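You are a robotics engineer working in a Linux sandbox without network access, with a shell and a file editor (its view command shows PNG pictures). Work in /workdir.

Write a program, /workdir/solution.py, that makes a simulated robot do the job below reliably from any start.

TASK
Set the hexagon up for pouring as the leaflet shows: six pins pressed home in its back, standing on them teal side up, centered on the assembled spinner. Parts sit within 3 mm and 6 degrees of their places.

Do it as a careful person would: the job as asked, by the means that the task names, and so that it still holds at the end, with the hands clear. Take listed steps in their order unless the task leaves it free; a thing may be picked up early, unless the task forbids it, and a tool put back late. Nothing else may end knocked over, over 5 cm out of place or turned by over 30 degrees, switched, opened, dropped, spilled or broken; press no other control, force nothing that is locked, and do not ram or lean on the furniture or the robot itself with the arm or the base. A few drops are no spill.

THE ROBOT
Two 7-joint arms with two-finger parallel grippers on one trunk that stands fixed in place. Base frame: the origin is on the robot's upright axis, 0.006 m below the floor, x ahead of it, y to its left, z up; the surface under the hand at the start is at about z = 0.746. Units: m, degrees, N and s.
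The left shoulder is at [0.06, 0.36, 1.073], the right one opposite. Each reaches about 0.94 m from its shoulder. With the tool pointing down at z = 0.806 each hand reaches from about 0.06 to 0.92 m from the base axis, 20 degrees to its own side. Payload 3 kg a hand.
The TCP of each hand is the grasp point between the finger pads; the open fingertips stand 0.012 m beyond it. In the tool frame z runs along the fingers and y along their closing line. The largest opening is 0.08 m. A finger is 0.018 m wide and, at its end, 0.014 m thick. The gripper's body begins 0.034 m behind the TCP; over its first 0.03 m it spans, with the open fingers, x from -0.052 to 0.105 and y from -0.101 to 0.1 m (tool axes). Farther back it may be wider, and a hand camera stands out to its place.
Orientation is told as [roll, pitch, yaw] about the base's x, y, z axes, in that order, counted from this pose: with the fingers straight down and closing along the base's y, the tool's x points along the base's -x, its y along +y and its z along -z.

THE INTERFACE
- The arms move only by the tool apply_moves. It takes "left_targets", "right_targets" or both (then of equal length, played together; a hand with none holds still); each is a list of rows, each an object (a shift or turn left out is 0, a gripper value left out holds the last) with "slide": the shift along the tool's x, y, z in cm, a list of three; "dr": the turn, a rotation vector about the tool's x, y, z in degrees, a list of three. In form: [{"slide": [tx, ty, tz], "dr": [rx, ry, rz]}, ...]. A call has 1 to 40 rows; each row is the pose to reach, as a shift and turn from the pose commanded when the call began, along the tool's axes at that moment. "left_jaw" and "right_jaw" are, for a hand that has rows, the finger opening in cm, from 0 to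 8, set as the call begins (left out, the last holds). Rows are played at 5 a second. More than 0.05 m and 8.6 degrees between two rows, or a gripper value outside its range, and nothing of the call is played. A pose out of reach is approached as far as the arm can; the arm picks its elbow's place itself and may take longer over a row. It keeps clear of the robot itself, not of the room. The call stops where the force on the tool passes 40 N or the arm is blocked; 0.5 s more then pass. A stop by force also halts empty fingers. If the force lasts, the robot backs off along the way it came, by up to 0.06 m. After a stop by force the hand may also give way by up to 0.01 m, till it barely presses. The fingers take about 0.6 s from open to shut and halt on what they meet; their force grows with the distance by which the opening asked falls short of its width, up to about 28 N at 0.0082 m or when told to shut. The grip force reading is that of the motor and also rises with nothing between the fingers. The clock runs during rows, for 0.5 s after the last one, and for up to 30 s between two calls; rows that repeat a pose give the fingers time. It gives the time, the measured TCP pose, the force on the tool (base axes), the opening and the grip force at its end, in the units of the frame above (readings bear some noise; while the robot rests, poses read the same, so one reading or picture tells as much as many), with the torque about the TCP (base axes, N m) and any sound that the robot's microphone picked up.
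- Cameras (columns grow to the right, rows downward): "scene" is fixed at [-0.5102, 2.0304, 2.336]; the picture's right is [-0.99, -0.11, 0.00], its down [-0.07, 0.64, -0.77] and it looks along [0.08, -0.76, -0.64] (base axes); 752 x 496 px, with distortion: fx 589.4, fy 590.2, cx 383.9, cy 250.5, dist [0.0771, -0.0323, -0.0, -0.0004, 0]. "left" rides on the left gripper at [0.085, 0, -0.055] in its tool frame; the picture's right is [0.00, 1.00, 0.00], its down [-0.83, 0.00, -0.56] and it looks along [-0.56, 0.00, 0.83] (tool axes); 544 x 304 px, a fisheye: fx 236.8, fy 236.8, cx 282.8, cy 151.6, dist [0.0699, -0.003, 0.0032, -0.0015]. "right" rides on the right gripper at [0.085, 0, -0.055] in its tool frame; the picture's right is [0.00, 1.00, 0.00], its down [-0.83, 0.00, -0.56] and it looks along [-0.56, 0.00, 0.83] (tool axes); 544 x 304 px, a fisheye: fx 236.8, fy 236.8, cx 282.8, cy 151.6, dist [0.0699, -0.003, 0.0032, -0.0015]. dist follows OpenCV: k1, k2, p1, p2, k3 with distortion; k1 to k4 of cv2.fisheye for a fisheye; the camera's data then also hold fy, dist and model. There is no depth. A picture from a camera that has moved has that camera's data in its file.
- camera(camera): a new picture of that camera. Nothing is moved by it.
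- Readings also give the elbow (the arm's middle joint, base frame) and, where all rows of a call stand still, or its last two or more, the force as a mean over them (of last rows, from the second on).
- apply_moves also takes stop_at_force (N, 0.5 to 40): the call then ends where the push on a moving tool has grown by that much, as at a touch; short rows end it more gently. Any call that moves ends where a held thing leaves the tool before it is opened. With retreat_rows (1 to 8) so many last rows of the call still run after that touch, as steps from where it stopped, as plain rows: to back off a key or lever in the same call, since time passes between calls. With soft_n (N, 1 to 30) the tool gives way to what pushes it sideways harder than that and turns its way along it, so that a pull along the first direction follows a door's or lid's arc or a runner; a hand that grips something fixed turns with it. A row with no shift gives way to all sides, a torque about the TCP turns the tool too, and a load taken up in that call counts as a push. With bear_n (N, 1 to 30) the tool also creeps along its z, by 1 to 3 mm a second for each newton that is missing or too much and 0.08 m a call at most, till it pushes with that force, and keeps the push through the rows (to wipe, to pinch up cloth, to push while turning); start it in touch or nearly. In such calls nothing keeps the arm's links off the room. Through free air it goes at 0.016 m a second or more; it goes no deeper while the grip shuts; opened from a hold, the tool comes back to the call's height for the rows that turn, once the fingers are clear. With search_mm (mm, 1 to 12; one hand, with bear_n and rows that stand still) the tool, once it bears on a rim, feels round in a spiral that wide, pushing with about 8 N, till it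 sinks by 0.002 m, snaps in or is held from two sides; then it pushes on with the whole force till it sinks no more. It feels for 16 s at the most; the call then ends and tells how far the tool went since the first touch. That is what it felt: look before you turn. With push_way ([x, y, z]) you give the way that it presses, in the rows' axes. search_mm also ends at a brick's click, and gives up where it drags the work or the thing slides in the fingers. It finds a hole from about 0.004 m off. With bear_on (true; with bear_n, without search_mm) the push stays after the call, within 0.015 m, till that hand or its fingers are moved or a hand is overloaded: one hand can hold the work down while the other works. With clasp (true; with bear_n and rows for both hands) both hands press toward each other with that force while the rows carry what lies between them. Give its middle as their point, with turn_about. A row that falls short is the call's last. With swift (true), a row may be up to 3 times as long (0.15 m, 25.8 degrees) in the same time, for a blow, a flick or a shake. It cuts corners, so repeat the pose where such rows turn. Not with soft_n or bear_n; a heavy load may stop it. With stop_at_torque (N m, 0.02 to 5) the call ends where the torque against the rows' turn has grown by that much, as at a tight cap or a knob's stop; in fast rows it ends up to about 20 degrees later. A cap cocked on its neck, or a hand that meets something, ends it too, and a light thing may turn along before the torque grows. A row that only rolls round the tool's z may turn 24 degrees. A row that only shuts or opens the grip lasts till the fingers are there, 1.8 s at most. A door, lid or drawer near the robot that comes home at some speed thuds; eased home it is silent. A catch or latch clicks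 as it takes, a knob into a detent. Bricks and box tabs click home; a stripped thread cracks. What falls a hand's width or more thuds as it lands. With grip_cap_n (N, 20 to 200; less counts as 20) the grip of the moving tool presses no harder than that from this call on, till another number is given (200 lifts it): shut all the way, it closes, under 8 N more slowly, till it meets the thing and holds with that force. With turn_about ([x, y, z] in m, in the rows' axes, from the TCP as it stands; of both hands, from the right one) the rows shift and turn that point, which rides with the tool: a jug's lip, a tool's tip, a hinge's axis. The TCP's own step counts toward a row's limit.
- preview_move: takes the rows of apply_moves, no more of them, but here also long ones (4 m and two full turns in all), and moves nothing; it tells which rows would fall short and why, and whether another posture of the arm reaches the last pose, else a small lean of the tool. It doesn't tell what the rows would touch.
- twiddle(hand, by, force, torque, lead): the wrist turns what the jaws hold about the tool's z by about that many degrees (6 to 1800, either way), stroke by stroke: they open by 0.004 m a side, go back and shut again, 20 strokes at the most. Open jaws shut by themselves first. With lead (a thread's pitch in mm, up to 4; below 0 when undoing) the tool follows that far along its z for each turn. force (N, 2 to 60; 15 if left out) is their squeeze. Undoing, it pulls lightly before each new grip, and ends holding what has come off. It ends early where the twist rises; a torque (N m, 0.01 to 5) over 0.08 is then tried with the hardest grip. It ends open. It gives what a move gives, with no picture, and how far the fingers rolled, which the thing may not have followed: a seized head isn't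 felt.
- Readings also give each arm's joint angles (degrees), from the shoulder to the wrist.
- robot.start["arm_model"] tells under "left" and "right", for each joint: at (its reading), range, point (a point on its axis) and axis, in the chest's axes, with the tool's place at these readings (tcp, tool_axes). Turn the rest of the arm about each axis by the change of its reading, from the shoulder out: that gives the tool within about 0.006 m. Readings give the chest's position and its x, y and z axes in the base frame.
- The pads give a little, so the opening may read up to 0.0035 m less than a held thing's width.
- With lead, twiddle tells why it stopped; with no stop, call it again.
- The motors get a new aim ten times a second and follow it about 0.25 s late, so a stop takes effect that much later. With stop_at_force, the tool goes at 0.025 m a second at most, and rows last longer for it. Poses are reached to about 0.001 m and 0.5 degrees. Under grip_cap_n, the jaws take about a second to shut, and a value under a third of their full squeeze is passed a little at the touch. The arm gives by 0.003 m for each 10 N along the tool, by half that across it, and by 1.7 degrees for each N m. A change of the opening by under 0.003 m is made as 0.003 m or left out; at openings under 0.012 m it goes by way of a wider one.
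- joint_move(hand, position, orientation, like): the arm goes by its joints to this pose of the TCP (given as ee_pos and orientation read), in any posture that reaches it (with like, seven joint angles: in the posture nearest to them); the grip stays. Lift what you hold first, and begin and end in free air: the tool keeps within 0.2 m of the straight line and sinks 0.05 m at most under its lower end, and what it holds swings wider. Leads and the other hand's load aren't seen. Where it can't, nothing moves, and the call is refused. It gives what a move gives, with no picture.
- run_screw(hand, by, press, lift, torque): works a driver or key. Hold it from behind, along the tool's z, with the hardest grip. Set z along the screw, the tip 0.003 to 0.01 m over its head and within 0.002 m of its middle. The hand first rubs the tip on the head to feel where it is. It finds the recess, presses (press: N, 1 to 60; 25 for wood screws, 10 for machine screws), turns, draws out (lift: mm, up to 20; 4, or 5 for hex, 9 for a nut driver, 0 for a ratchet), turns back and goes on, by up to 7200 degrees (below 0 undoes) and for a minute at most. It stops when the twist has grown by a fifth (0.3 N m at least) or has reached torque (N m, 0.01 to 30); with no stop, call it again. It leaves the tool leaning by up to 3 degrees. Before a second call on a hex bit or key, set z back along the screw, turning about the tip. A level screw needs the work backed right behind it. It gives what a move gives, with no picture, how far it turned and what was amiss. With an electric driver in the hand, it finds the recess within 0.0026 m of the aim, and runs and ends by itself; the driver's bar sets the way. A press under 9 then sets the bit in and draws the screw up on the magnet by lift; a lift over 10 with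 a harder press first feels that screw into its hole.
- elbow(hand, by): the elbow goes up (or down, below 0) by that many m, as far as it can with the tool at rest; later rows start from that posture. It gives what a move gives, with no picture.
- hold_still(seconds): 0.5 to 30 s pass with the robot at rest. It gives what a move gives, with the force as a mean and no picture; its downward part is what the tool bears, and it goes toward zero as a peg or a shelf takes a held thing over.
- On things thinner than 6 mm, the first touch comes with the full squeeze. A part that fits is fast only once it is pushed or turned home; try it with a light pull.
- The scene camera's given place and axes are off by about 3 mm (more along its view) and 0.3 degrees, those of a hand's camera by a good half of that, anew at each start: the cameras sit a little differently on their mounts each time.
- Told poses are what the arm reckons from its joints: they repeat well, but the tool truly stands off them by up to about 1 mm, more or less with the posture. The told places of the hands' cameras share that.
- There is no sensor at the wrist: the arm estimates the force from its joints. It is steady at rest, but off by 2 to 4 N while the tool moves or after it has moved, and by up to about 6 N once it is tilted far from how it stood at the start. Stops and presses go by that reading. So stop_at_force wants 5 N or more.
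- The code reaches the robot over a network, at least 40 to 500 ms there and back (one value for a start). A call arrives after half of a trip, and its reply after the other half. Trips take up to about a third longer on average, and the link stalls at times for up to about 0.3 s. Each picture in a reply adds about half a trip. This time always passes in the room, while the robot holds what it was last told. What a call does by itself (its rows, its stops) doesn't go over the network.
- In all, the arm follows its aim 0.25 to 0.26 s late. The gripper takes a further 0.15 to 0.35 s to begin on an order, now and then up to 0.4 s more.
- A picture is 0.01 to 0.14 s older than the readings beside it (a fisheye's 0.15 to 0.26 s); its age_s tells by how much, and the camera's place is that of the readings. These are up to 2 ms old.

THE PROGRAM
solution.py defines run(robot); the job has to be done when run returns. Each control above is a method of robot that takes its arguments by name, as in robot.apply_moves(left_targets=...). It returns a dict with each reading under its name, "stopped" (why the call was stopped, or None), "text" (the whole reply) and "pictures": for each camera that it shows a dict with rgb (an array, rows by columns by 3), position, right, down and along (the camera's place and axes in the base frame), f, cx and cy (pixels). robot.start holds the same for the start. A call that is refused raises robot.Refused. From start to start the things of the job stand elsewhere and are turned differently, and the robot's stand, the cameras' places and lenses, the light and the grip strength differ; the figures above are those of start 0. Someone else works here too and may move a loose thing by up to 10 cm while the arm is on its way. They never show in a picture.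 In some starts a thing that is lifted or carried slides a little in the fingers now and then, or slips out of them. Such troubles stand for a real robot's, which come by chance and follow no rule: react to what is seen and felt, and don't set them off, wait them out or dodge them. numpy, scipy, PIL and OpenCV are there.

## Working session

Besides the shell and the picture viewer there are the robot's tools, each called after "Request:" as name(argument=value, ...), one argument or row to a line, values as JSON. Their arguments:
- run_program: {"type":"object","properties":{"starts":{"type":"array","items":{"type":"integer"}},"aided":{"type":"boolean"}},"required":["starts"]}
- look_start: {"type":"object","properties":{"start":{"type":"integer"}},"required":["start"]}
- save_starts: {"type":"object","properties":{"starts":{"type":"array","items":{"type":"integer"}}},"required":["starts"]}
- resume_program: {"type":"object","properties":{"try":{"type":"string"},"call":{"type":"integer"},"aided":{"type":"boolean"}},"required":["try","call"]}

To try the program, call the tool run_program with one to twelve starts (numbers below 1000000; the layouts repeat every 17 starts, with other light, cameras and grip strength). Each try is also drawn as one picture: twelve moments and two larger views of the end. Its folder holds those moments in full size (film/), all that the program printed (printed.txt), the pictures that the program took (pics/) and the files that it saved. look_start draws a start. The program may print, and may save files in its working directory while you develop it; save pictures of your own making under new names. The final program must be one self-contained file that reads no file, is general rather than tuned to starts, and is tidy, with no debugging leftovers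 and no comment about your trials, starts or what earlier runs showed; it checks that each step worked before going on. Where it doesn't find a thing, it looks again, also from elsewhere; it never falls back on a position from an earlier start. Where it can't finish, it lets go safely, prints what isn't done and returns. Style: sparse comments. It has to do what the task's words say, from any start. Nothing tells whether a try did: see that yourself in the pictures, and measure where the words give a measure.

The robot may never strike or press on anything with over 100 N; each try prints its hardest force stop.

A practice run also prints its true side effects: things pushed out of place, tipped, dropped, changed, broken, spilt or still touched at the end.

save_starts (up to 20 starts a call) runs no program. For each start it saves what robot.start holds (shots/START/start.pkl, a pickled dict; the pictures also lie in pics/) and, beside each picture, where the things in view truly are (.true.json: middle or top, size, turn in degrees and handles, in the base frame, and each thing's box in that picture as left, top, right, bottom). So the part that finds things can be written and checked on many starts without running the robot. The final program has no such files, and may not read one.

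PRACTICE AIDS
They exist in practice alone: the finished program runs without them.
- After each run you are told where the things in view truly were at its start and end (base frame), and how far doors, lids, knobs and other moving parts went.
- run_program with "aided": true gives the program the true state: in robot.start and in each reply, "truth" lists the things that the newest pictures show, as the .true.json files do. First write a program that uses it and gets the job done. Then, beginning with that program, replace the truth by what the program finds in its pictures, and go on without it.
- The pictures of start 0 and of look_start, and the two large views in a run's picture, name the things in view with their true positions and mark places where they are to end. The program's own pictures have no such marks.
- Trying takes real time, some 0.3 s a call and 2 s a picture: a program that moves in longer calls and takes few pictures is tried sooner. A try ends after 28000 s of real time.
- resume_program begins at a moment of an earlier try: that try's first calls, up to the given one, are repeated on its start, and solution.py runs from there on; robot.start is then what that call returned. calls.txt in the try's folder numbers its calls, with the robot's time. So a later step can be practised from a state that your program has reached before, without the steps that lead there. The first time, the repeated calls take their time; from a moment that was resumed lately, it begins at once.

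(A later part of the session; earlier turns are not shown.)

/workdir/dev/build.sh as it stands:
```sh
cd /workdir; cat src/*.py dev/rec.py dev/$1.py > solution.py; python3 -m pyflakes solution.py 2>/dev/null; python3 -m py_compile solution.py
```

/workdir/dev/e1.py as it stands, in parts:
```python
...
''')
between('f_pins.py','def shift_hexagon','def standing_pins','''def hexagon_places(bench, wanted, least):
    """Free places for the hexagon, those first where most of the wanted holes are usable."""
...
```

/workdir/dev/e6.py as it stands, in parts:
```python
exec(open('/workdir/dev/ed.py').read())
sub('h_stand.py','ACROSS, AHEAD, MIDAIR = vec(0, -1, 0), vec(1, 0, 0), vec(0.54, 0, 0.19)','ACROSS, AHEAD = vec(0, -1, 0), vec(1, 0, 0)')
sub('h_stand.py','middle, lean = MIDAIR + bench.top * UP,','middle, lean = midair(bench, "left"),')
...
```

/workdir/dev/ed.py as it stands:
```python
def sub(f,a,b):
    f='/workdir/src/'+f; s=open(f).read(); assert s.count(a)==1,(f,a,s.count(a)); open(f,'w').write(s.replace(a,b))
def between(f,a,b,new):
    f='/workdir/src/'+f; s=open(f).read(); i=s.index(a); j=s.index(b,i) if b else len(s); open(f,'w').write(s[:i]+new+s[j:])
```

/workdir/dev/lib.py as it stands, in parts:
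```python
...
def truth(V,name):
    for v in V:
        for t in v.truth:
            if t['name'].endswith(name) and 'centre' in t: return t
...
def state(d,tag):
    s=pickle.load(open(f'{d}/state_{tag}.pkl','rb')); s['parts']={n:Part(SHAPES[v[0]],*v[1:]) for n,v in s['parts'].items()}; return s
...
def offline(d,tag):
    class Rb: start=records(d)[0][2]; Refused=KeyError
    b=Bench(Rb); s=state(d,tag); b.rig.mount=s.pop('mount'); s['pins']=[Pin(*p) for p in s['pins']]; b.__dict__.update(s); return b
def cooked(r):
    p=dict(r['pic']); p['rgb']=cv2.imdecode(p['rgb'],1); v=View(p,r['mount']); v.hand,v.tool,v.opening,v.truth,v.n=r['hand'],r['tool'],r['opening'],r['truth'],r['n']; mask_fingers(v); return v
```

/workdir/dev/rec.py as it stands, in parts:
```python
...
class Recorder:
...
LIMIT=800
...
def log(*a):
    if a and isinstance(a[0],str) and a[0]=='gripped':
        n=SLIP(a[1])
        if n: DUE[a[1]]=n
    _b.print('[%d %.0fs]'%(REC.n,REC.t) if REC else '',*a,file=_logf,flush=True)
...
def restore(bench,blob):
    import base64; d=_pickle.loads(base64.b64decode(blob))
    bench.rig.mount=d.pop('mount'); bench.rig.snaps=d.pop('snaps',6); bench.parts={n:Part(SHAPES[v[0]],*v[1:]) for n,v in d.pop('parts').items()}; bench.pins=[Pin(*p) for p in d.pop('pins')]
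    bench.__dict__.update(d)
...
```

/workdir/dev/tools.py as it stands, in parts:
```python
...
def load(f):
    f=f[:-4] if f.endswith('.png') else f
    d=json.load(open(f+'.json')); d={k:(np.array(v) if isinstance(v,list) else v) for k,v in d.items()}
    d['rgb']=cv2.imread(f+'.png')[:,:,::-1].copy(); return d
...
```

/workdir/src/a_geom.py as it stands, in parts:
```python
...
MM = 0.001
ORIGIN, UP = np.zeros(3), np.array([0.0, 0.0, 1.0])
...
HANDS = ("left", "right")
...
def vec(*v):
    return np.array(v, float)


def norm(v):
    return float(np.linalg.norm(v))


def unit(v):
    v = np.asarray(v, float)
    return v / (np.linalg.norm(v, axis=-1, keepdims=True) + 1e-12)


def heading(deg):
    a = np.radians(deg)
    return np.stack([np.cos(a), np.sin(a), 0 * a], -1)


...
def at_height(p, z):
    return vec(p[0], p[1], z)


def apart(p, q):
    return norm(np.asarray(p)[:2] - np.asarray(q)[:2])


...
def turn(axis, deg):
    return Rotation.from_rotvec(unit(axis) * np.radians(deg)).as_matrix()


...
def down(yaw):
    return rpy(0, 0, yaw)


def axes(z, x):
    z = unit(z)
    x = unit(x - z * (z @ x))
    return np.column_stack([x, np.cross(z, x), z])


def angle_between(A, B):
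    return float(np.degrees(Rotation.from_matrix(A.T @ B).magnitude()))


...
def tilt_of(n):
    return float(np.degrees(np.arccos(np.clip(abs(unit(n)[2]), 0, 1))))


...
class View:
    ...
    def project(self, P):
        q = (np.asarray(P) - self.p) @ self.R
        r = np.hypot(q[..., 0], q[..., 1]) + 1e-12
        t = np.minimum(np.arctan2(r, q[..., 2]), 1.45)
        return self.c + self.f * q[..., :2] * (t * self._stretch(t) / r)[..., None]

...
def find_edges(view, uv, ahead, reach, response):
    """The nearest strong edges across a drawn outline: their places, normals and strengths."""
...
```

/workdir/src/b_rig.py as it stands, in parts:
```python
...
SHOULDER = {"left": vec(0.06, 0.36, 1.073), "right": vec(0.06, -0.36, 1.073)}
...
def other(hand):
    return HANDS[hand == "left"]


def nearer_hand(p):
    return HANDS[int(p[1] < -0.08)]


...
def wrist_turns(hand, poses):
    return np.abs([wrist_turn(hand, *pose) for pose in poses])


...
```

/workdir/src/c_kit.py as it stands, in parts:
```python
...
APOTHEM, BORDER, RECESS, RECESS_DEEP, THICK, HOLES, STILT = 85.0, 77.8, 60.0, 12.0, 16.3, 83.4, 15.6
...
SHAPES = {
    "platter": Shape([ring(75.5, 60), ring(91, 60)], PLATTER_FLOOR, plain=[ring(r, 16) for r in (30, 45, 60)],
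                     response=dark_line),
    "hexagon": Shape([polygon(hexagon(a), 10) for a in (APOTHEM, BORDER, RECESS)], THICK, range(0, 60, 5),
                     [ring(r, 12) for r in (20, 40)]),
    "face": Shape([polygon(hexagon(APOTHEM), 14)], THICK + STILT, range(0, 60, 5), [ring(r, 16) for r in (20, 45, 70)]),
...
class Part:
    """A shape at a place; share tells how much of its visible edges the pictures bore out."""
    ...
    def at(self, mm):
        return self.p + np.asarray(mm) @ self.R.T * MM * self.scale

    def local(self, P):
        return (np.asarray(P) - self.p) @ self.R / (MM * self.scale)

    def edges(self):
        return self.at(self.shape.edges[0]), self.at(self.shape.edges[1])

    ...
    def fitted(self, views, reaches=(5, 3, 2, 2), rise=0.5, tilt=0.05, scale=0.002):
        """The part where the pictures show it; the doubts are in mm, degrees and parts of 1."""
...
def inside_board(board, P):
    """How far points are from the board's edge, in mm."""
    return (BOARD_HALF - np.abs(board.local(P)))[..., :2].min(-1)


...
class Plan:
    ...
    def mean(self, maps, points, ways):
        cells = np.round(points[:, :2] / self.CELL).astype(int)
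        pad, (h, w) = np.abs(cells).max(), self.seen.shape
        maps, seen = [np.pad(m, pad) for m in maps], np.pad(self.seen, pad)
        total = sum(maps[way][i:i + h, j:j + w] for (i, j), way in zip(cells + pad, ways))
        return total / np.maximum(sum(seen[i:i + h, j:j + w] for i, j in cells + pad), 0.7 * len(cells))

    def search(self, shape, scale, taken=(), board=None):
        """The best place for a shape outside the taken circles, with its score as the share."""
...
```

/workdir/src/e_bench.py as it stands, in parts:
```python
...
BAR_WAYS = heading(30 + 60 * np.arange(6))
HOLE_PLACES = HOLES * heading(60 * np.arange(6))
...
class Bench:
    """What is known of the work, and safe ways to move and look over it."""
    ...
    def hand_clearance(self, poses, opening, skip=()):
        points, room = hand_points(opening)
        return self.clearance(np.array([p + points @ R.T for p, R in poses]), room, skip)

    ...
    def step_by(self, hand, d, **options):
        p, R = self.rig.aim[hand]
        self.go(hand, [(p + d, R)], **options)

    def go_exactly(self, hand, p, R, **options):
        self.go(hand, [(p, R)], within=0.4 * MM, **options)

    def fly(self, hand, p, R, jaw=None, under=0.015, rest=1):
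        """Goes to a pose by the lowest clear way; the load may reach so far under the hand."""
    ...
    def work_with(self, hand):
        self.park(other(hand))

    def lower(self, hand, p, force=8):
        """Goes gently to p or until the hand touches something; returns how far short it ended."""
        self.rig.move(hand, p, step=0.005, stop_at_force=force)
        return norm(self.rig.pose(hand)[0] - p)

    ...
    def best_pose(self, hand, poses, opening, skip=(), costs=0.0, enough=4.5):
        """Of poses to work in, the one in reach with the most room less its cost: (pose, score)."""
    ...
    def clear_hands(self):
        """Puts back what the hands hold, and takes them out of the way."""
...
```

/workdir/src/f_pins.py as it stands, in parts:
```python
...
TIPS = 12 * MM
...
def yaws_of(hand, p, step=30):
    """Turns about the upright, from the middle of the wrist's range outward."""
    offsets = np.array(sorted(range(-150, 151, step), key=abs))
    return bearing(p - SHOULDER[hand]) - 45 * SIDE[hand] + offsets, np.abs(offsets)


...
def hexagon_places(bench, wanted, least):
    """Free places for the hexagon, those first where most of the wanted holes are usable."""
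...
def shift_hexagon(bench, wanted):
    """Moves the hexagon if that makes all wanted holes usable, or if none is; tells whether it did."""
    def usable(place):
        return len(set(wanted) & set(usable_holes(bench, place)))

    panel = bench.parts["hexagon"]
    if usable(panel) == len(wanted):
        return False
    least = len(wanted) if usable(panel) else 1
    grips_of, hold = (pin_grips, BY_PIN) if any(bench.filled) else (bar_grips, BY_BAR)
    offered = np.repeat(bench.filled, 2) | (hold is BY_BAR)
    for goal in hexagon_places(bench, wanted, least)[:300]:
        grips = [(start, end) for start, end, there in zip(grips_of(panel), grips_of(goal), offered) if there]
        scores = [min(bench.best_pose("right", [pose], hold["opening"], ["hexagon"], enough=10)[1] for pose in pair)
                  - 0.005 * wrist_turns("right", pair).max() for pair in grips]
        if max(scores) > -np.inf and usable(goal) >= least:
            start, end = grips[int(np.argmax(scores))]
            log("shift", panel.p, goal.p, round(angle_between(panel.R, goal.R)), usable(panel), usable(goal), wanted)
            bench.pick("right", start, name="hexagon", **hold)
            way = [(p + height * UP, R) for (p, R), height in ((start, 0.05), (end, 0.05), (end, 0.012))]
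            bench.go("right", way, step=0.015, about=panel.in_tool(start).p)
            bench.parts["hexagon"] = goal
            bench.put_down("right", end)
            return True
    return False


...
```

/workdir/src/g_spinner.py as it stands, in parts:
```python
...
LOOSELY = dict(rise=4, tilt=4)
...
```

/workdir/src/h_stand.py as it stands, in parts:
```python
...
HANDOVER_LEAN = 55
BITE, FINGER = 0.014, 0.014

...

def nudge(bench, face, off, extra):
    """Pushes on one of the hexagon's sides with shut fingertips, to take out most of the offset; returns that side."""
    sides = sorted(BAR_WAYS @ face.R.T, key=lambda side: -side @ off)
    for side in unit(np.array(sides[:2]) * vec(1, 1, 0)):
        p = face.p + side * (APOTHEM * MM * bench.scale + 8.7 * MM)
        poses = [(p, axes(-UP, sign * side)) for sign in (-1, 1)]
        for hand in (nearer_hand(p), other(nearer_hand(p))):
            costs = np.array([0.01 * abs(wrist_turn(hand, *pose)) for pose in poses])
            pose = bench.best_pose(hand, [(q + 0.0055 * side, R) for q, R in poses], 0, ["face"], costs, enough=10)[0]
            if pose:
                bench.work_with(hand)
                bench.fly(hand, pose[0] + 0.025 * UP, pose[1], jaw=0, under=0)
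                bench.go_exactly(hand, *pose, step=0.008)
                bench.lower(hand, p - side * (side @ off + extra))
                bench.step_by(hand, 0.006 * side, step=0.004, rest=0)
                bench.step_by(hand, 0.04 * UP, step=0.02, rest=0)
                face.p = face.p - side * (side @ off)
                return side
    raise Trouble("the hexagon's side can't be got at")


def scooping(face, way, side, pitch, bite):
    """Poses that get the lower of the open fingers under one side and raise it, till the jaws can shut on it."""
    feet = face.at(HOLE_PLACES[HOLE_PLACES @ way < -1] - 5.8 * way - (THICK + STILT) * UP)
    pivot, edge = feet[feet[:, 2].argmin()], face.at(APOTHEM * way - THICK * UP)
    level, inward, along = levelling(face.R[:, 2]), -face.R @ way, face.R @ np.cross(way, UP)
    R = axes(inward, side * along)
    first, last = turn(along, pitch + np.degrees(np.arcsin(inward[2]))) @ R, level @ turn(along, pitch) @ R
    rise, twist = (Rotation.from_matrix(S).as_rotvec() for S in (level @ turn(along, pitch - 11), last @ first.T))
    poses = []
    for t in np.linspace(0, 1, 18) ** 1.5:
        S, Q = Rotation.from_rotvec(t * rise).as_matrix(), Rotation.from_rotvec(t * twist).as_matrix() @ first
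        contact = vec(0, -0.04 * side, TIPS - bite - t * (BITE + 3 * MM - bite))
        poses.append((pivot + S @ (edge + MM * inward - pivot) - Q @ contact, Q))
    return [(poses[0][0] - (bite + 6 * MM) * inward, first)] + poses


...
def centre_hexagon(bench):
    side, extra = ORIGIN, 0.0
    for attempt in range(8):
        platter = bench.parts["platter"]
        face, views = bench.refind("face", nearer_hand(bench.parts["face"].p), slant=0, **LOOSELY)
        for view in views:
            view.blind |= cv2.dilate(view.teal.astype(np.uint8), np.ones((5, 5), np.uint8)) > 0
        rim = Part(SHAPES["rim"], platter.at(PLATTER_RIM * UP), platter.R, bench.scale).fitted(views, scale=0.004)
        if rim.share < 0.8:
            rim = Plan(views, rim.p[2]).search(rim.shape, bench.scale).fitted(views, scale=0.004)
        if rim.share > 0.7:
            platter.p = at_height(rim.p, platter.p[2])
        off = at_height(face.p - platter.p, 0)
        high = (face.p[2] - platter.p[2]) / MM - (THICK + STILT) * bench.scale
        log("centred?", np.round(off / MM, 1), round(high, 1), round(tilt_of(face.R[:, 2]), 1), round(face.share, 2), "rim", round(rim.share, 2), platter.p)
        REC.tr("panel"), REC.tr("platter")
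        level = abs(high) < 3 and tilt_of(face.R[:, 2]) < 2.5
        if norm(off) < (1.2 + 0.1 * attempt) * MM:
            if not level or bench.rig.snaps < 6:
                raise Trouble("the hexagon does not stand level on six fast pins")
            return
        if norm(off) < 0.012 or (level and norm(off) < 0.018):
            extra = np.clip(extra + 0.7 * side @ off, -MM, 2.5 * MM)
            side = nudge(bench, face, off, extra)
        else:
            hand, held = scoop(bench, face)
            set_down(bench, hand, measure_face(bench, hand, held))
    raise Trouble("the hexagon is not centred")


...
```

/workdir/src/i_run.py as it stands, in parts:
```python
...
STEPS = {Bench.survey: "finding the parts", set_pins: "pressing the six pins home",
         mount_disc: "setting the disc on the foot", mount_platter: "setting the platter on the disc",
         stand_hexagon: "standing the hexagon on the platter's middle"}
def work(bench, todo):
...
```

View /workdir/m.png

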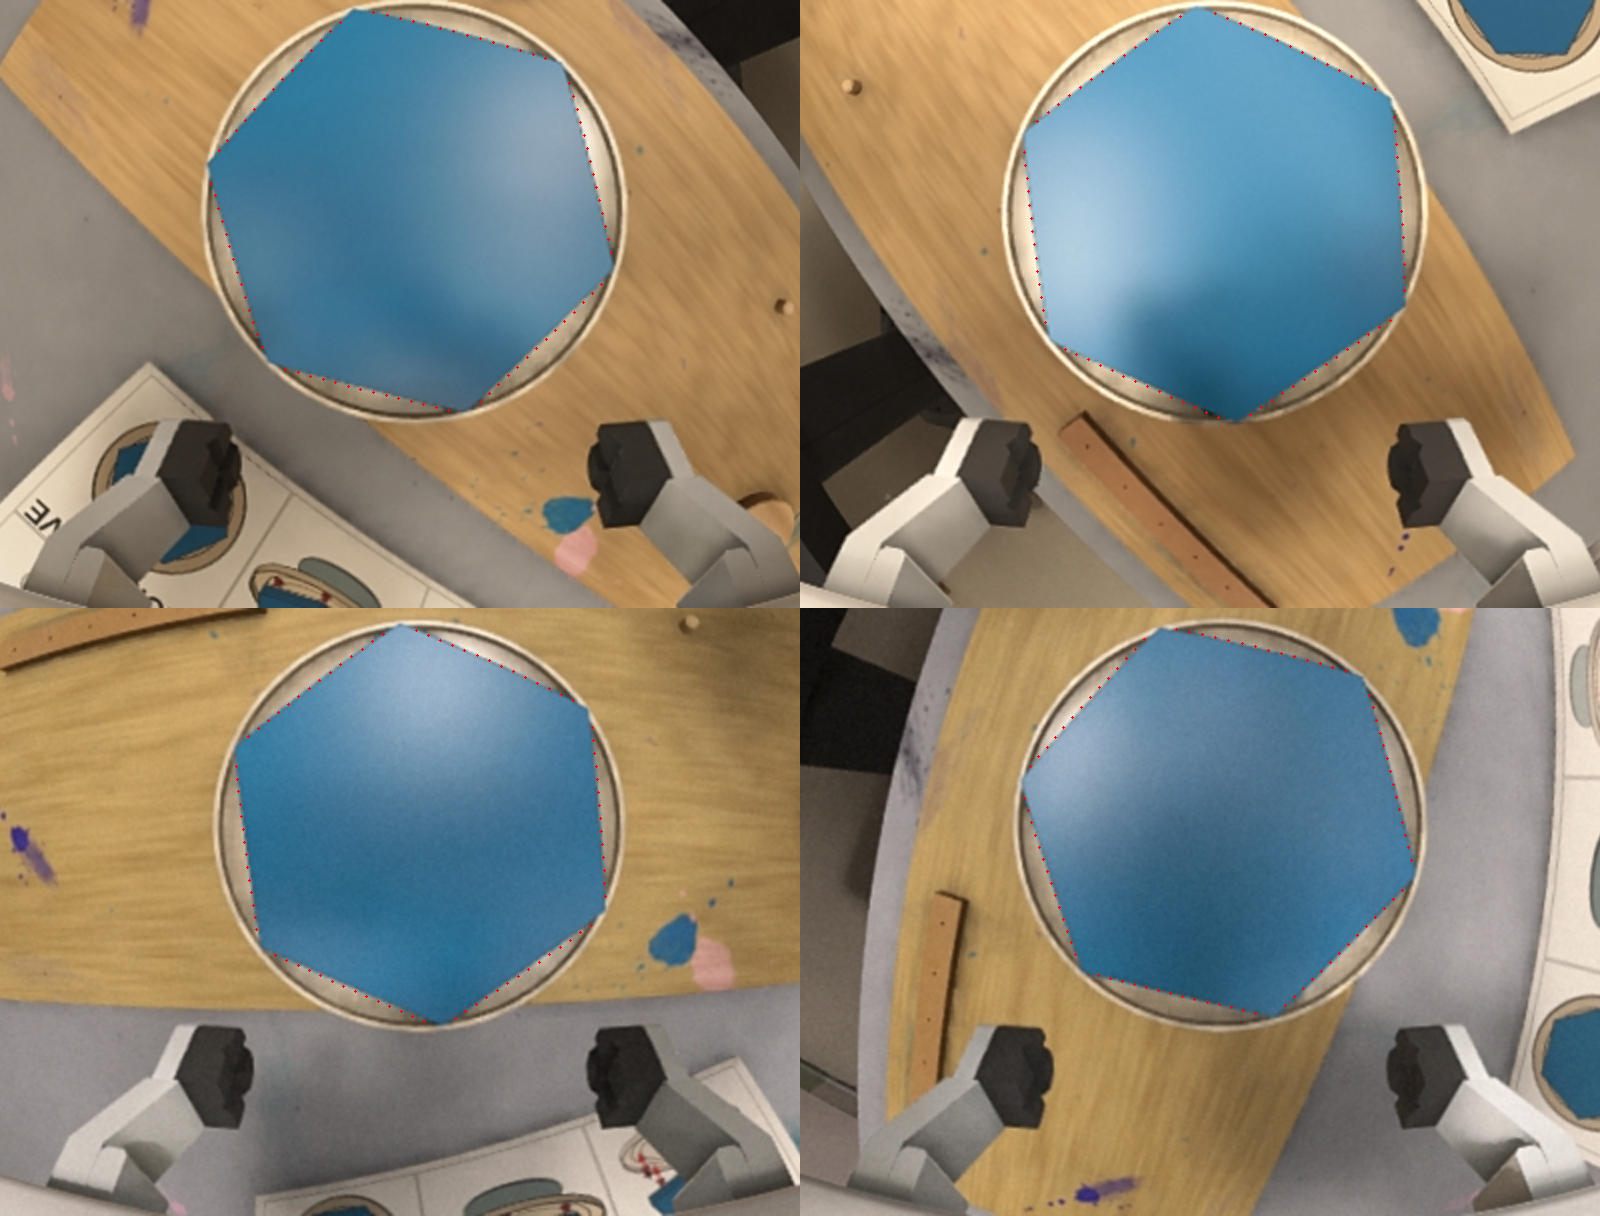

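```bash
cd /workdir && cat > dev/z3.py <<'EOF'
exec(open('/workdir/dev/lib.py').read())
import re
F=pickle.load(open('dev/faces.pkl','rb')); E=[]
for e in F:
    T=e['V'][-1]['truth']; P=[t for t in T if t['name'].endswith('panel')]; Q=[t for t in T if t['name'].endswith('platter')]
    if not(P and Q): continue
    m=np.array(re.search(r'centred\? \[(.*?)\]',e['line']).group(1).split(),float)[:2]
    if norm(m)>8: continue
    t=(np.array(P[0]['centre'])-Q[0]['centre'])[:2]/MM
    E.append([*(m-t),*m,*t,180-P[0]['tilt']])
    if norm(m-t)>1.2 or P[0]['tilt']<180: print(e['d'],e['line'].strip()[:80],t,P[0]['tilt'])
E=np.array(E); print(len(E),E[:,:2].mean(0),E[:,:2].std(0))
EOF
python3 dev/z3.py; cat > dev/z4.py <<'EOF'
exec(open('/workdir/dev/lib.py').read())
seen=set()
for d in sorted(glob.glob('runs/0[45]*'))[::-1]:
    k=int(d.split('start')[1].split('_')[0])%17
    if k in seen or not os.path.exists(d+'/state_mount_platter.pkl') or not os.path.exists(d+'/rec.pkl'): continue
    seen.add(k)
    class Rb: start=pickle.load(open(d+'/rec.pkl','rb'))[2]; Refused=KeyError
    b=Bench(Rb); s=state(d,'mount_platter'); s.pop('mount'); s['pins']=[]; b.__dict__.update(s); del b.parts['hexagon']
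    pl=b.parts['platter']; row=''
    c=pl.p+(THICK+STILT)*MM*b.scale*UP
    for a in range(0,360,15):
        side=heading(a); p=c+side*(APOTHEM*MM*b.scale+8.7*MM)
        ok=[b.best_pose(h,[(p+0.0055*side,axes(-UP,sg*side)) for sg in(-1,1)],0,['face'],enough=10)[0] is not None for h in HANDS]
        row+='.LRB'[ok[0]+2*ok[1]]
    print(k,d[5:],pl.p,b.parts['board'].local(pl.p).round(),row)
print(sorted(seen))
EOF
python3 dev/z4.py
```

```text
runs/039_start44 [526 1057s] centred? [ 0.9 -2.5  0. ] 0.1 0.9 0.94 rim 0.99 [0.6879 0.1714 0.805 [ 1. -2.] 179
runs/039_start44 [536 1078s] centred? [ 0.3 -0.9  0. ] 0.3 0.9 0.96 rim 0.99 [0.6877 0.1714 0.805 [0. 0.] 179
runs/039_start63 [474 999s] centred? [ 0.7 -2.9  0. ] 0.6 0.3 0.91 rim 1.0 [ 0.6736 -0.0579  0.80 [ 2. -3.] 180
runs/046_start149 [455 828s] centred? [-0.2 -1.5  0. ] -0.1 0.6 0.9 rim 0.99 [0.6321 0.1374 0.8021 [ 1. -1.] 180
runs/047_start408 [559 1248s] centred? [-1.2 -1.1  0. ] 0.1 0.2 0.92 rim 0.99 [0.5646 0.0172 0.804 [-1. -1.] 179
runs/047_start408 [569 1273s] centred? [-0.1 -0.   0. ] 0.2 0.3 0.93 rim 1.0 [0.5642 0.0171 0.8048 [0. 0.] 179
runs/051_start1009 [434 812s] centred? [ 0.6 -0.6  0. ] 0.9 0.3 0.77 rim 0.93 [ 0.6766 -0.02    0.7 [ 1. -2.] 180
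runs/051_start430 [441 849s] centred? [-0.1 -2.2  0. ] 0.9 0.9 0.93 rim 0.99 [0.5813 0.1031 0.7937 [ 0. -2.] 179
runs/051_start430 [451 868s] centred? [-0.8  0.9  0. ] 1.1 1.5 0.77 rim 0.96 [0.5814 0.1029 0.7937 [-1.  2.] 179
151 [-0.072 -0.015] [0.463 0.445]
5 051_start430 [0.582 0.102 0.794] [45. 44. 52.] BBLLLBBBBBBBBBBBBBBBBBBB
4 051_start429 [0.649 0.106 0.789] [36.  8. 52.] LLLLLLLLBBBBBBBBBBBBBBLL
3 051_start428 [0.545 0.206 0.8  ] [-0. 64. 52.] .....LLLBBBBBBBBBBBBBB..
2 051_start427 [0.685 0.051 0.809] [-99.  60.  53.] LLLLLLLBBBBBBBBBBBBBBB..
1 051_start426 [0.533 0.108 0.788] [ 28. -59.  52.] BBBBBBBBBBBBBBBBBBBBBBBB
0 051_start425 [0.564 0.017 0.805] [-1. 41. 52.] BBBBBBBBBBBBBBBBBBBBBBBB
16 051_start424 [0.37  0.12  0.798] [  35. -128.   53.] BBBBBBBBBRRBBBBBBBBBBBBB
15 051_start423 [0.577 0.201 0.801] [-38.  69.  52.] .....LLLLBBBBBBBBBBBB...
14 051_start422 [0.686 0.139 0.793] [-1. 40. 52.] LLLLLLLLLLBBBBBBBBBBLLLL
6 051_start1009 [ 0.677 -0.019  0.797] [94. 41. 53.] ..LLLBBBBBBBBBBBBBBRRRRR
13 049_start421 [0.633 0.138 0.802] [52.  2. 52.] LLLLLLLLBBBBBBBBBBBBBBLL
12 049_start420 [ 0.673 -0.058  0.806] [26. 37. 52.] RRBBBBBBBBBBBBBBBBRRRRRR
11 049_start419 [ 0.541 -0.068  0.8  ] [ 53. -17.  52.] BBBBBBBBBBBBBBBBBBBBBBBB
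10 049_start418 [0.689 0.171 0.805] [78. 49. 52.] LLLLLLLLLLLBBBBBBBBBLLLL
9 049_start417 [0.735 0.123 0.802] [-94.  54.  52.] ..LLLLLLLLLBBBBBBBBLL...
8 049_start416 [ 0.525 -0.118  0.789] [ 16. -48.  52.] BBBBBBBBBBBBBBBBBBBBBBBB
7 049_start415 [0.62  0.036 0.8  ] [-0. 39. 53.] BBBBBBBBBBBBBBBBBBBBBBBB
[0, 1, 2, 3, 4, 5, 6, 7, 8, 9, 10, 11, 12, 13, 14, 15, 16]
```

```bash
cd /workdir && python3 - <<'EOF'
exec(open('dev/ed.py').read())
between('h_stand.py','def nudge(','def scooping(','''def nudging_pose(bench, hand, face, side):
    """Shut fingertips just off one of the hexagon's sides; on a far side the hand leans back."""
    edge = face.p + side * APOTHEM * MM * bench.scale
    leans = [turn(np.cross(edge - SHOULDER[hand], UP), a) for a in (0, 8, 16, 24)]
    poses = [(edge + S @ side * 8.7 * MM + RUN_UP * side, S @ axes(-UP, sign * side)) for S in leans for sign in (-1, 1)]
    costs = 0.01 * wrist_turns(hand, poses) + [0.2 * tilt_of(R[:, 2]) for _, R in poses]
    return bench.best_pose(hand, poses, 0, costs=costs)[0]


def nudge(bench, face, off, extra):
    """Pushes on one of the hexagon's sides to take out most of the offset; returns that side."""
    sides = sorted(unit(BAR_WAYS @ face.R.T * vec(1, 1, 0)), key=lambda side: -side @ off)
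    for side, hand in product(sides[:2], (nearer_hand(face.p), other(nearer_hand(face.p)))):
        pose = nudging_pose(bench, hand, face, side)
        if pose:
            bench.work_with(hand)
            bench.fly(hand, pose[0] + 0.025 * UP, pose[1], jaw=0, under=0)
            bench.go_exactly(hand, *pose, step=0.008)
            bench.lower(hand, pose[0] - side * (RUN_UP + side @ off + extra))
            bench.step_by(hand, 0.006 * side, step=0.004, rest=0)
            bench.step_by(hand, 0.04 * UP, step=0.02, rest=0)
            face.p = face.p - side * (side @ off)
            return side
    return ORIGIN


''')
sub('h_stand.py','BITE, FINGER = 0.014, 0.014','BITE, FINGER, RUN_UP = 0.014, 0.014, 0.0055')
sub('h_stand.py','(1.2 + 0.1 * attempt) * MM','(1 + 0.15 * attempt) * MM')
s=open('dev/z4.py').read()
s=s.replace("row=''","row=''; Fc=lambda a: Part(SHAPES['face'],c,turn(UP,a+30),b.scale)")
i=s.index("        ok=");j=s.index("    print(k")
s=s[:i]+"        b.parts['face']=Fc(a); P=[nudging_pose(b,h,Fc(a),side) for h in (nearer_hand(c),other(nearer_hand(c)))]; q=P[0] or P[1]\n        row+='.' if not q else ('0123' if P[0] else 'abcd')[round(tilt_of(q[1][:,2])/8)]\n"+s[j:]
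open('dev/z4.py','w').write(s)
EOF
python3 dev/z4.py; cat > dev/z5.py <<'EOF'
exec(open('/workdir/dev/lib.py').read())
b=offline('runs/051_start1005','survey'); P=b.parts['hexagon']
g=[g for g in hexagon_places(b,list(range(6)),6)[:300] if apart(g.p,vec(.6088,-.2805))<.001 and abs(angle_between(g.R,P.R)-15)<1]
for q in g:
  for h in q.at(HOLE_PLACES):
    yaws,costs=yaws_of('right',h); poses=[(h+UP*(TIPS+2*MM),down(y)) for y in yaws]
    print(h,b.parts['board'].local(h).round(),inside_board(b.parts['board'],h).round(),b.hand_clearance(poses,0.022,['hexagon','pins']).round(1))
EOF
python3 dev/z5.py
```

```text
5 051_start430 [0.582 0.102 0.794] [45. 44. 52.] 000000000000000000000000
4 051_start429 [0.649 0.106 0.789] [36.  8. 52.] 000000000000000000000000
3 051_start428 [0.545 0.206 0.8  ] [-0. 64. 52.] 111110000000000000000011
2 051_start427 [0.685 0.051 0.809] [-99.  60.  53.] 100000000000000000001111
1 051_start426 [0.533 0.108 0.788] [ 28. -59.  52.] 000000000000000000000000
0 051_start425 [0.564 0.017 0.805] [-1. 41. 52.] 000000000000000000000000
16 051_start424 [0.37  0.12  0.798] [  35. -128.   53.] 000000000aa0000000000000
15 051_start423 [0.577 0.201 0.801] [-38.  69.  52.] 221210000000000000000221
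14 051_start422 [0.686 0.139 0.793] [-1. 40. 52.] 000000000000000000000000
6 051_start1009 [ 0.677 -0.019  0.797] [94. 41. 53.] 110000000000000000012222
13 049_start421 [0.633 0.138 0.802] [52.  2. 52.] 000000000000000000000000
12 049_start420 [ 0.673 -0.058  0.806] [26. 37. 52.] 211000000000000000122332
11 049_start419 [ 0.541 -0.068  0.8  ] [ 53. -17.  52.] 000000000000000000000000
10 049_start418 [0.689 0.171 0.805] [78. 49. 52.] 000000000000000000000000
9 049_start417 [0.735 0.123 0.802] [-94.  54.  52.] 110000000000000000001111
8 049_start416 [ 0.525 -0.118  0.789] [ 16. -48.  52.] 000000000000000000000000
7 049_start415 [0.62  0.036 0.8  ] [-0. 39. 53.] 000000000000000000000000
[0, 1, 2, 3, 4, 5, 6, 7, 8, 9, 10, 11, 12, 13, 14, 15, 16]
[ 0.691 -0.297  0.772] [234. 154.  16.] 11.0 [-50.6 -14.2 -52.9  -8.2 -44.3 -12.  -49.7 -44.3 -51.2 -52.9 -44.1]
[ 0.664 -0.218  0.772] [165. 107.  16.] 57.0 [-6.1 11.9 -6.6 36.9  8.5 36.4 -4.9  8.5 -5.2 -6.6  8.2]
[ 0.582 -0.201  0.772] [170.  23.  16.] 141.0 [54.9 54.9 54.9 54.9 54.9 54.9 54.9 54.9 54.9 54.9 54.9]
[ 0.527 -0.264  0.772] [246. -14.  16.] 151.0 [54.9 54.9 54.9 54.9 54.9 54.9 54.9 54.9 54.9 54.9 54.9]
[ 0.554 -0.343  0.772] [315.  33.  16.] 111.0 [54.9 54.9 54.9 54.9 54.9 54.9 54.9 54.9 54.9 54.9 54.9]
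[ 0.636 -0.36   0.772] [310. 117.  16.] 48.0 [ 21.2  27.  -14.6  30.6 -10.8  17.4  17.4 -10.8 -12.7 -14.6 -10.3]
[ 0.688 -0.253  0.772] [193. 140.  16.] 25.0 [-37.9 -16.9 -39.3   4.9 -27.3   3.5 -36.9 -27.3 -37.8 -39.3 -27.4]
[ 0.625 -0.198  0.772] [156.  64.  16.] 100.0 [36.1 51.9 36.3 54.9 51.6 54.9 37.4 53.6 37.6 36.3 51.9]
[ 0.546 -0.225  0.772] [203.  -5.  16.] 159.0 [54.9 54.9 54.9 54.9 54.9 54.9 54.9 54.9 54.9 54.9 54.9]
[ 0.53  -0.308  0.772] [287.   0.  16.] 139.0 [54.9 54.9 54.9 54.9 54.9 54.9 54.9 54.9 54.9 54.9 54.9]
[ 0.593 -0.363  0.772] [324.  76.  16.] 89.0 [46.2 54.9 26.4 54.9 30.1 54.9 38.  30.1 28.3 26.4 30.6]
[ 0.672 -0.335  0.772] [277. 145.  16.] 19.0 [-14.4  -1.3 -42.4   1.2 -38.1  -8.3 -12.7 -38.1 -40.4 -42.4 -37.7]
```

```bash
cd /workdir && python3 - <<'EOF'
exec(open('dev/ed.py').read())
sub('f_pins.py','''        if max(scores) > -np.inf and usable(goal) >= least:''','''        with_margin = Part(goal.shape, goal.p, goal.R, 1.05 * goal.scale)
        if max(scores) > -np.inf and usable(with_margin) >= least:''')
EOF
cat dev/mk.sh dev/go.sh; ls dev/ex*.py | tail -3; cat $(ls -t dev/ex*.py | head -1); grep CHECKPOINT runs/051_start423/log.txt | head -8;  grep CHECKPOINT runs/049_start420/log.txt
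```

```text
# usage: sh dev/mk.sh exN STATEFILE
cd /workdir; sh dev/build.sh $1; echo "BLOB='$(base64 -w0 $2)'" >> solution.py
# usage: sh dev/go.sh STATEFILE FIRSTSTEP MAXCALLS "PLAN"
sh /workdir/dev/mk.sh ex19 $1; echo "FIRST=$2; MAXCALLS=$3; PLAN=${4:-dict()}" >> /workdir/solution.py
dev/ex7.py
dev/ex8.py
dev/ex9.py

_push,_insert,_heard=push,insert,Rig.heard
COUNT=0
def insert(bench,g):
    global COUNT; COUNT+=1; _insert(bench,g)
    log('AFTER',COUNT,bench.filled,bench.rig.snaps,[p.c for p in bench.pins])
    if COUNT==3: check_hexagon(bench); raise KeyError
def push(bench,p): return 0 if COUNT==1 else _push(bench,p)
Rig.heard=lambda s,x: 0 if COUNT==2 else _heard(s,x)
_lower=Bench.lower
def lower(s,hand,p,force=8):
    import sys
    if COUNT==1 and sys._getframe(1).f_code.co_name in('press_pin','insert'): p=p+UP*(0.012 if sys._getframe(1).f_code.co_name=='press_pin' else 0.003)
    return _lower(s,hand,p,force)
Bench.lower=lower
def run(robot):
    global REC,SNAP,LIMIT
    REC=Recorder(robot); bench=Bench(REC); restore(bench,BLOB); LIMIT=300
    try:
        work(bench,list(STEPS)[1:2]); bench.clear_hands()
    except Exception: log(_tb.format_exc())
[28 56s] CHECKPOINT survey
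[172 363s] CHECKPOINT trouble172
[400 811s] CHECKPOINT set_pins
[431 869s] CHECKPOINT mount_disc
[462 926s] CHECKPOINT mount_platter
[523 1058s] CHECKPOINT trouble523
[553 1113s] CHECKPOINT trouble553
[583 1167s] CHECKPOINT trouble583
[27 52s] CHECKPOINT survey
[354 654s] CHECKPOINT set_pins
[388 720s] CHECKPOINT mount_disc
[419 790s] CHECKPOINT mount_platter
[482 940s] CHECKPOINT stand_hexagon
```

```bash
cd /workdir && cat > dev/ex40.py <<'EOF'

def run(robot):
    global REC,LIMIT
    REC=Recorder(robot); bench=Bench(REC); restore(bench,BLOB); LIMIT=400
    try:
        work(bench,list(STEPS)[4:])
        for k,d in ((0,5),(1,4),(2,4),(0,9)):
            face=bench.parts['face']; far=sorted(BAR_WAYS@face.R.T,key=lambda s:-s@bench.parts['board'].R[:,1])[k]
            log('SHOVE',far,d); nudge(bench,face,-far*d*MM,0)
            q=nudging_pose(bench,nearer_hand(face.p),face,unit(at_height(far,0))); log('lean',q and round(tilt_of(q[1][:,2])))
            centre_hexagon(bench)
        bench.clear_hands()
    except Exception: log(_tb.format_exc())
EOF
sh dev/mk.sh ex40 runs/051_start423/state_mount_platter.pkl
```

```text
(no output)
```

Request:
resume_program(
  try="051_start423",
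  call=462,
  aided=true,
)

```text
start 423: the program ran to its end; ended at 1260 s after 160 calls; force stops 0; side effects: none; picture: runs/052_start423/film.png
truly, at the start (base frame, m): spinner foot middle [0.575, 0.201, 0.771], turned 11.0 degrees; small turntable disc middle [0.4, 0.29, 0.772], turned -84.0 degrees; round drip platter middle [0.519, 0.45, 0.772], turned -84.0 degrees; small hexagon panel middle [0.569, -0.066, 0.759], turned 31.0 degrees; jumbo pin middle [0.314, 0.208, 0.75], turned -107.0 degrees; jumbo pin middle [0.387, 0.133, 0.758], turned 26.0 degrees; jumbo pin middle [0.406, -0.111, 0.758], turned 7.0 degrees; jumbo pin middle [0.396, -0.143, 0.758], turned 67.0 degrees; jumbo pin middle [0.414, -0.189, 0.758], turned 153.0 degrees; jumbo pin middle [0.491, -0.252, 0.758], turned 113.0 degrees; spinner kit board middle [0.514, 0.156, 0.758], turned -84.0 degrees; rumpled yellow t-shirt middle [0.628, 0.723, 0.78], its own corners (two of the hem, then the upper outer ends) [[0.62, 0.802, 0.745], [0.638, 0.731, 0.746], [0.542, 0.666, 0.745], [0.705, 0.787, 0.745]], the middle of its top edge [0.625, 0.64, 0.749], 19% lying open
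truly, at the end (base frame, m): spinner foot middle [0.576, 0.201, 0.771], turned 11.0 degrees; round drip platter middle [0.576, 0.201, 0.804], turned -112.0 degrees; small hexagon panel middle [0.575, 0.202, 0.826], turned 144.0 degrees; jumbo pin middle [0.584, 0.282, 0.814], turned -65.0 degrees; jumbo pin middle [0.51, 0.25, 0.814], turned 155.0 degrees; jumbo pin middle [0.567, 0.122, 0.815], turned 134.0 degrees; jumbo pin middle [0.502, 0.17, 0.814], turned 114.0 degrees; jumbo pin middle [0.641, 0.155, 0.814], turned 170.0 degrees; rumpled yellow t-shirt middle [0.628, 0.723, 0.78], its own corners (two of the hem, then the upper outer ends) [[0.62, 0.802, 0.745], [0.638, 0.731, 0.746], [0.542, 0.666, 0.745], [0.705, 0.787, 0.745]], the middle of its top edge [0.625, 0.64, 0.749], 19% lying open
```

```bash
cd /workdir && grep -v "TRUTH\|refind" runs/052*/log.txt | cut -c1-150; sh dev/mk.sh ex40 runs/049_start420/state_mount_platter.pkl
```

```text
[7 941s] last look hexagon [-0.4  0.4  0.9] 0.96
[11 948s] gripped right 0.0117
[16 963s] in hand [-0.4 -0.2 -0.2] 55.6 0.83 0.0117
[16 963s] hanging [-0.6 -0.5 -0.1] [ 0.006 -1.    -0.007] [-0.01  -0.007  1.   ]
[16 963s] [ 0.5968 -0.0675  0.9402]
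[20 971s] gripped left 0.0111
[33 1002s] face in hand [-1.4  0.4 -4.1] [-0.001 -0.     1.   ] 0.6 0.96
[33 1002s] [ 0.5962 -0.0676  0.9361]
[48 1034s] centred? [ 2.  -1.9  0. ] 0.9 0.2 0.93 rim 1.0 [0.5759 0.2018 0.8007]
[58 1052s] centred? [0.9 1.  0. ] 0.9 0.4 0.92 rim 0.98 [0.576  0.2018 0.8007]
[68 1077s] centred? [0.2 0.2 0. ] 0.8 0.3 0.92 rim 1.0 [0.5759 0.2019 0.8007]
[68 1077s] CHECKPOINT stand_hexagon
[68 1077s] SHOVE [ 0.9929 -0.1191  0.0052] 5
[73 1087s] lean 16
[77 1094s] centred? [ 4.6 -0.2  0. ] 0.7 0.1 0.92 rim 0.99 [0.576  0.202  0.8007]
[87 1114s] centred? [-0.8  0.1  0. ] 0.7 0.1 0.95 rim 1.0 [0.5761 0.2019 0.8007]
[87 1114s] SHOVE [ 0.5959  0.803  -0.0015] 4
[93 1125s] lean 16
[97 1136s] centred? [2.2 3.7 0. ] 0.7 0.2 0.93 rim 1.0 [0.5759 0.2019 0.8007]
[107 1160s] centred? [ 0. -0.  0.] 0.6 0.2 0.98 rim 1.0 [0.576  0.202  0.8007]
[107 1160s] SHOVE [ 0.3964 -0.9181 -0.0039] 4
[112 1169s] lean 0
[116 1178s] centred? [ 1.3 -3.4  0. ] 0.9 0.4 0.95 rim 1.0 [0.5759 0.2022 0.8007]
[126 1197s] centred? [-0.5  0.7  0. ] 0.5 0.5 0.93 rim 1.0 [0.576  0.2021 0.8007]
[126 1197s] SHOVE [ 0.9933 -0.1158  0.0061] 9
[132 1208s] lean 24
[136 1215s] centred? [9.  0.1 0. ] 0.8 0.1 0.88 rim 0.99 [0.5758 0.2018 0.8007]
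[146 1235s] centred? [-1.6  0.8  0. ] 0.6 0.1 0.93 rim 1.0 [0.5759 0.2021 0.8007]
[156 1252s] centred? [-0.9  0.8  0. ] 0.5 0.2 0.94 rim 1.0 [0.5759 0.2021 0.8007]
```

Request:
resume_program(
  try="049_start420",
  call=419,
  aided=true,
)

```text
start 420: the program ran to its end; ended at 1110 s after 133 calls; force stops 0; side effects: none; picture: runs/053_start420/film.png
truly, at the start (base frame, m): spinner foot middle [0.672, -0.059, 0.775], turned -119.0 degrees; small turntable disc middle [0.511, 0.006, 0.776], turned 93.0 degrees; round drip platter middle [0.72, 0.276, 0.776], turned -98.0 degrees; small hexagon panel middle [0.648, -0.383, 0.763], turned 85.0 degrees; jumbo pin middle [0.479, 0.142, 0.759], turned 71.0 degrees; jumbo pin middle [0.658, -0.238, 0.761], turned 20.0 degrees; jumbo pin middle [0.514, -0.242, 0.761], turned 14.0 degrees; jumbo pin middle [0.524, -0.273, 0.761], turned 81.0 degrees; jumbo pin middle [0.474, -0.33, 0.77], turned 82.0 degrees; jumbo pin middle [0.449, -0.322, 0.761], turned -152.0 degrees; spinner kit board middle [0.64, -0.025, 0.761], turned -98.0 degrees
truly, at the end (base frame, m): spinner foot middle [0.672, -0.059, 0.775], turned -119.0 degrees; round drip platter middle [0.673, -0.058, 0.81], turned -97.0 degrees; small hexagon panel middle [0.672, -0.058, 0.834], turned 4.0 degrees; jumbo pin middle [0.634, -0.135, 0.821], turned -152.0 degrees; jumbo pin middle [0.587, -0.064, 0.821], turned 75.0 degrees
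```

```bash
cd /workdir && grep -v "TRUTH\|refind" runs/053*/log.txt | cut -c1-150
```

```text
[8 806s] last look hexagon [0.5 0.9 0.8] 0.96
[12 812s] gripped right 0.0126
[17 830s] in hand [-0.2  0.9  0.3] 55.1 0.83 0.0126
[17 830s] hanging [-1.   1.1  0.6] [-0.003 -1.    -0.004] [-0.001 -0.004  1.   ]
[17 830s] [ 0.6594 -0.3235  0.9438]
[21 837s] gripped left 0.0118
[34 870s] face in hand [-2.5  0.7 -3.4] [-0.007  0.006  1.   ] -0.4 0.87
[34 870s] [ 0.6567 -0.3233  0.9418]
[49 904s] teal [297, 289]
[49 904s] hunt face 0.0 0.39 [ 0.7095 -0.0772  0.8313] 26.2
[49 904s] centred? [ 0.3 -0.2  0. ] 1.1 0.5 0.8 rim 1.0 [ 0.6725 -0.058   0.8063]
[49 904s] CHECKPOINT stand_hexagon
[49 904s] SHOVE [ 0.9053 -0.4248  0.0021] 5
[55 917s] lean 24
[59 928s] centred? [ 4.7 -2.7  0. ] 1.1 0.6 0.89 rim 0.99 [ 0.6723 -0.0577  0.8063]
[69 952s] centred? [-0.1  0.   0. ] 0.7 0.5 0.89 rim 0.99 [ 0.6724 -0.0577  0.8063]
[69 952s] SHOVE [ 0.8217  0.57   -0.0032] 4
[75 962s] lean 8
[79 977s] centred? [2.3 1.7 0. ] 1.1 0.2 0.9 rim 1.0 [ 0.6723 -0.0577  0.8063]
[89 1003s] teal [300, 288]
[89 1003s] hunt face 0.0 0.45 [ 0.6984 -0.0962  0.8345] 31.6
[89 1003s] centred? [-0.  -0.3  0. ] 1.0 0.6 0.83 rim 0.99 [ 0.6723 -0.0577  0.8063]
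[89 1003s] SHOVE [ 0.0848 -0.9964 -0.0032] 4
[95 1014s] lean 16
[99 1027s] centred? [-0. -5.  0.] 1.3 0.2 0.88 rim 0.99 [ 0.6724 -0.0578  0.8063]
[109 1052s] centred? [-0.3 -0.5  0. ] 1.0 1.0 0.86 rim 0.99 [ 0.6724 -0.0578  0.8063]
[109 1052s] SHOVE [ 0.8957 -0.4446  0.008 ] 9
[115 1063s] lean 24
[119 1075s] teal [318, 303]
[119 1075s] hunt face 0.0 0.36 [ 0.7178 -0.0802  0.8252] 30.4
[119 1075s] centred? [ 7.  -4.1  0. ] 1.3 0.2 0.74 rim 0.97 [ 0.6723 -0.0575  0.8063]
[129 1100s] teal [306, 292]
[129 1100s] hunt face 0.0 0.47 [ 0.697  -0.09    0.8398] 29.8
[129 1100s] centred? [-0.3 -0.1  0. ] 1.3 0.6 0.76 rim 0.99 [ 0.6723 -0.0578  0.8063]
```

```bash
cd /workdir && python3 dev/z1.py; cat > dev/z6.py <<'EOF'
exec(open('/workdir/dev/lib.py').read())
F=pickle.load(open('dev/faces.pkl','rb')); rows=[]; S=[]
done=set()
for e in F:
    if e['d'] in done: continue
    done.add(e['d'])
    V=[cooked(r) for r in e['V']]; t=truth(V[::-1],'panel'); pl=Part(SHAPES['platter'],*e['platter'][1:])
    if not t or apart(t['centre'],pl.p)>0.01: continue
    best=max((Part(SHAPES['face'],at_height(t['centre'],pl.p[2]+(THICK+STILT)*MM*e['scale']),turn(UP,t['yaw']+a),e['scale']).fitted(V,**LOOSELY) for a in (0,30)),key=lambda p:p.share)
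    r=[]
    for v in V:
        uv,ah=[v.project(P) for P in best.edges()]; ed,n,s=find_edges(v,uv,ah,3,any_edge); r.append(((ed-uv)*n).sum(1))
    rows.append(np.mean(r,0)); S.append(best.share)
    if best.share<0.85: print(e['d'],round(best.share,2),round(e['scale'],3),t['size'],round(t['size'][1]/2/e['scale']/MM,1))
rows=np.array(rows); print(np.percentile(S,[0,5,50,100])); print(rows.mean(0).reshape(6,14).round(1)); print(rows.std(0).reshape(6,14).round(1))
EOF
python3 dev/z6.py
```

```text
152 0
runs/046_start61 0.68 0.961 [0.188, 0.163, 0.016] 84.8
runs/047_start410 0.82 1.003 [0.196, 0.17, 0.016] 84.7
runs/051_start1009 0.77 1.02 [0.2, 0.173, 0.017] 84.8
[0.685 0.851 0.923 0.988]
[[-1.4 -0.7 -0.1  0.   0.1  0.1  0.1  0.1  0.1  0.1  0.1 -0.1 -1.  -1.7]
 [-1.5 -1.  -0.1 -0.   0.   0.1  0.1  0.1  0.1  0.   0.  -0.  -1.1 -1.7]
 [-1.7 -0.8 -0.2  0.   0.1  0.1  0.1  0.1  0.1  0.1  0.  -0.1 -0.8 -1.5]
 [-1.4 -0.7 -0.2 -0.   0.1  0.1  0.1  0.1  0.1  0.1  0.  -0.1 -0.7 -1.5]
 [-1.4 -0.6 -0.1  0.   0.1  0.1  0.1  0.1  0.1  0.   0.  -0.1 -0.5 -1.5]
 [-1.6 -0.4 -0.   0.   0.   0.1  0.1  0.1  0.1  0.1  0.  -0.1 -0.7 -1.6]]
[[1.2 1.  0.4 0.1 0.1 0.1 0.1 0.1 0.1 0.1 0.1 0.5 1.2 1.2]
 [1.2 1.2 0.6 0.1 0.1 0.1 0.1 0.1 0.1 0.1 0.2 0.3 1.4 1. ]
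 [1.  1.1 0.5 0.2 0.1 0.1 0.1 0.1 0.1 0.1 0.3 0.6 1.1 1.1]
 [1.2 1.1 0.7 0.3 0.1 0.1 0.1 0.1 0.1 0.1 0.1 0.5 1.1 1.2]
 [1.2 1.  0.6 0.1 0.1 0.1 0.1 0.1 0.1 0.1 0.1 0.5 0.9 1.1]
 [1.1 0.8 0.4 0.1 0.1 0.1 0.1 0.1 0.1 0.1 0.1 0.3 1.1 1.3]]
```

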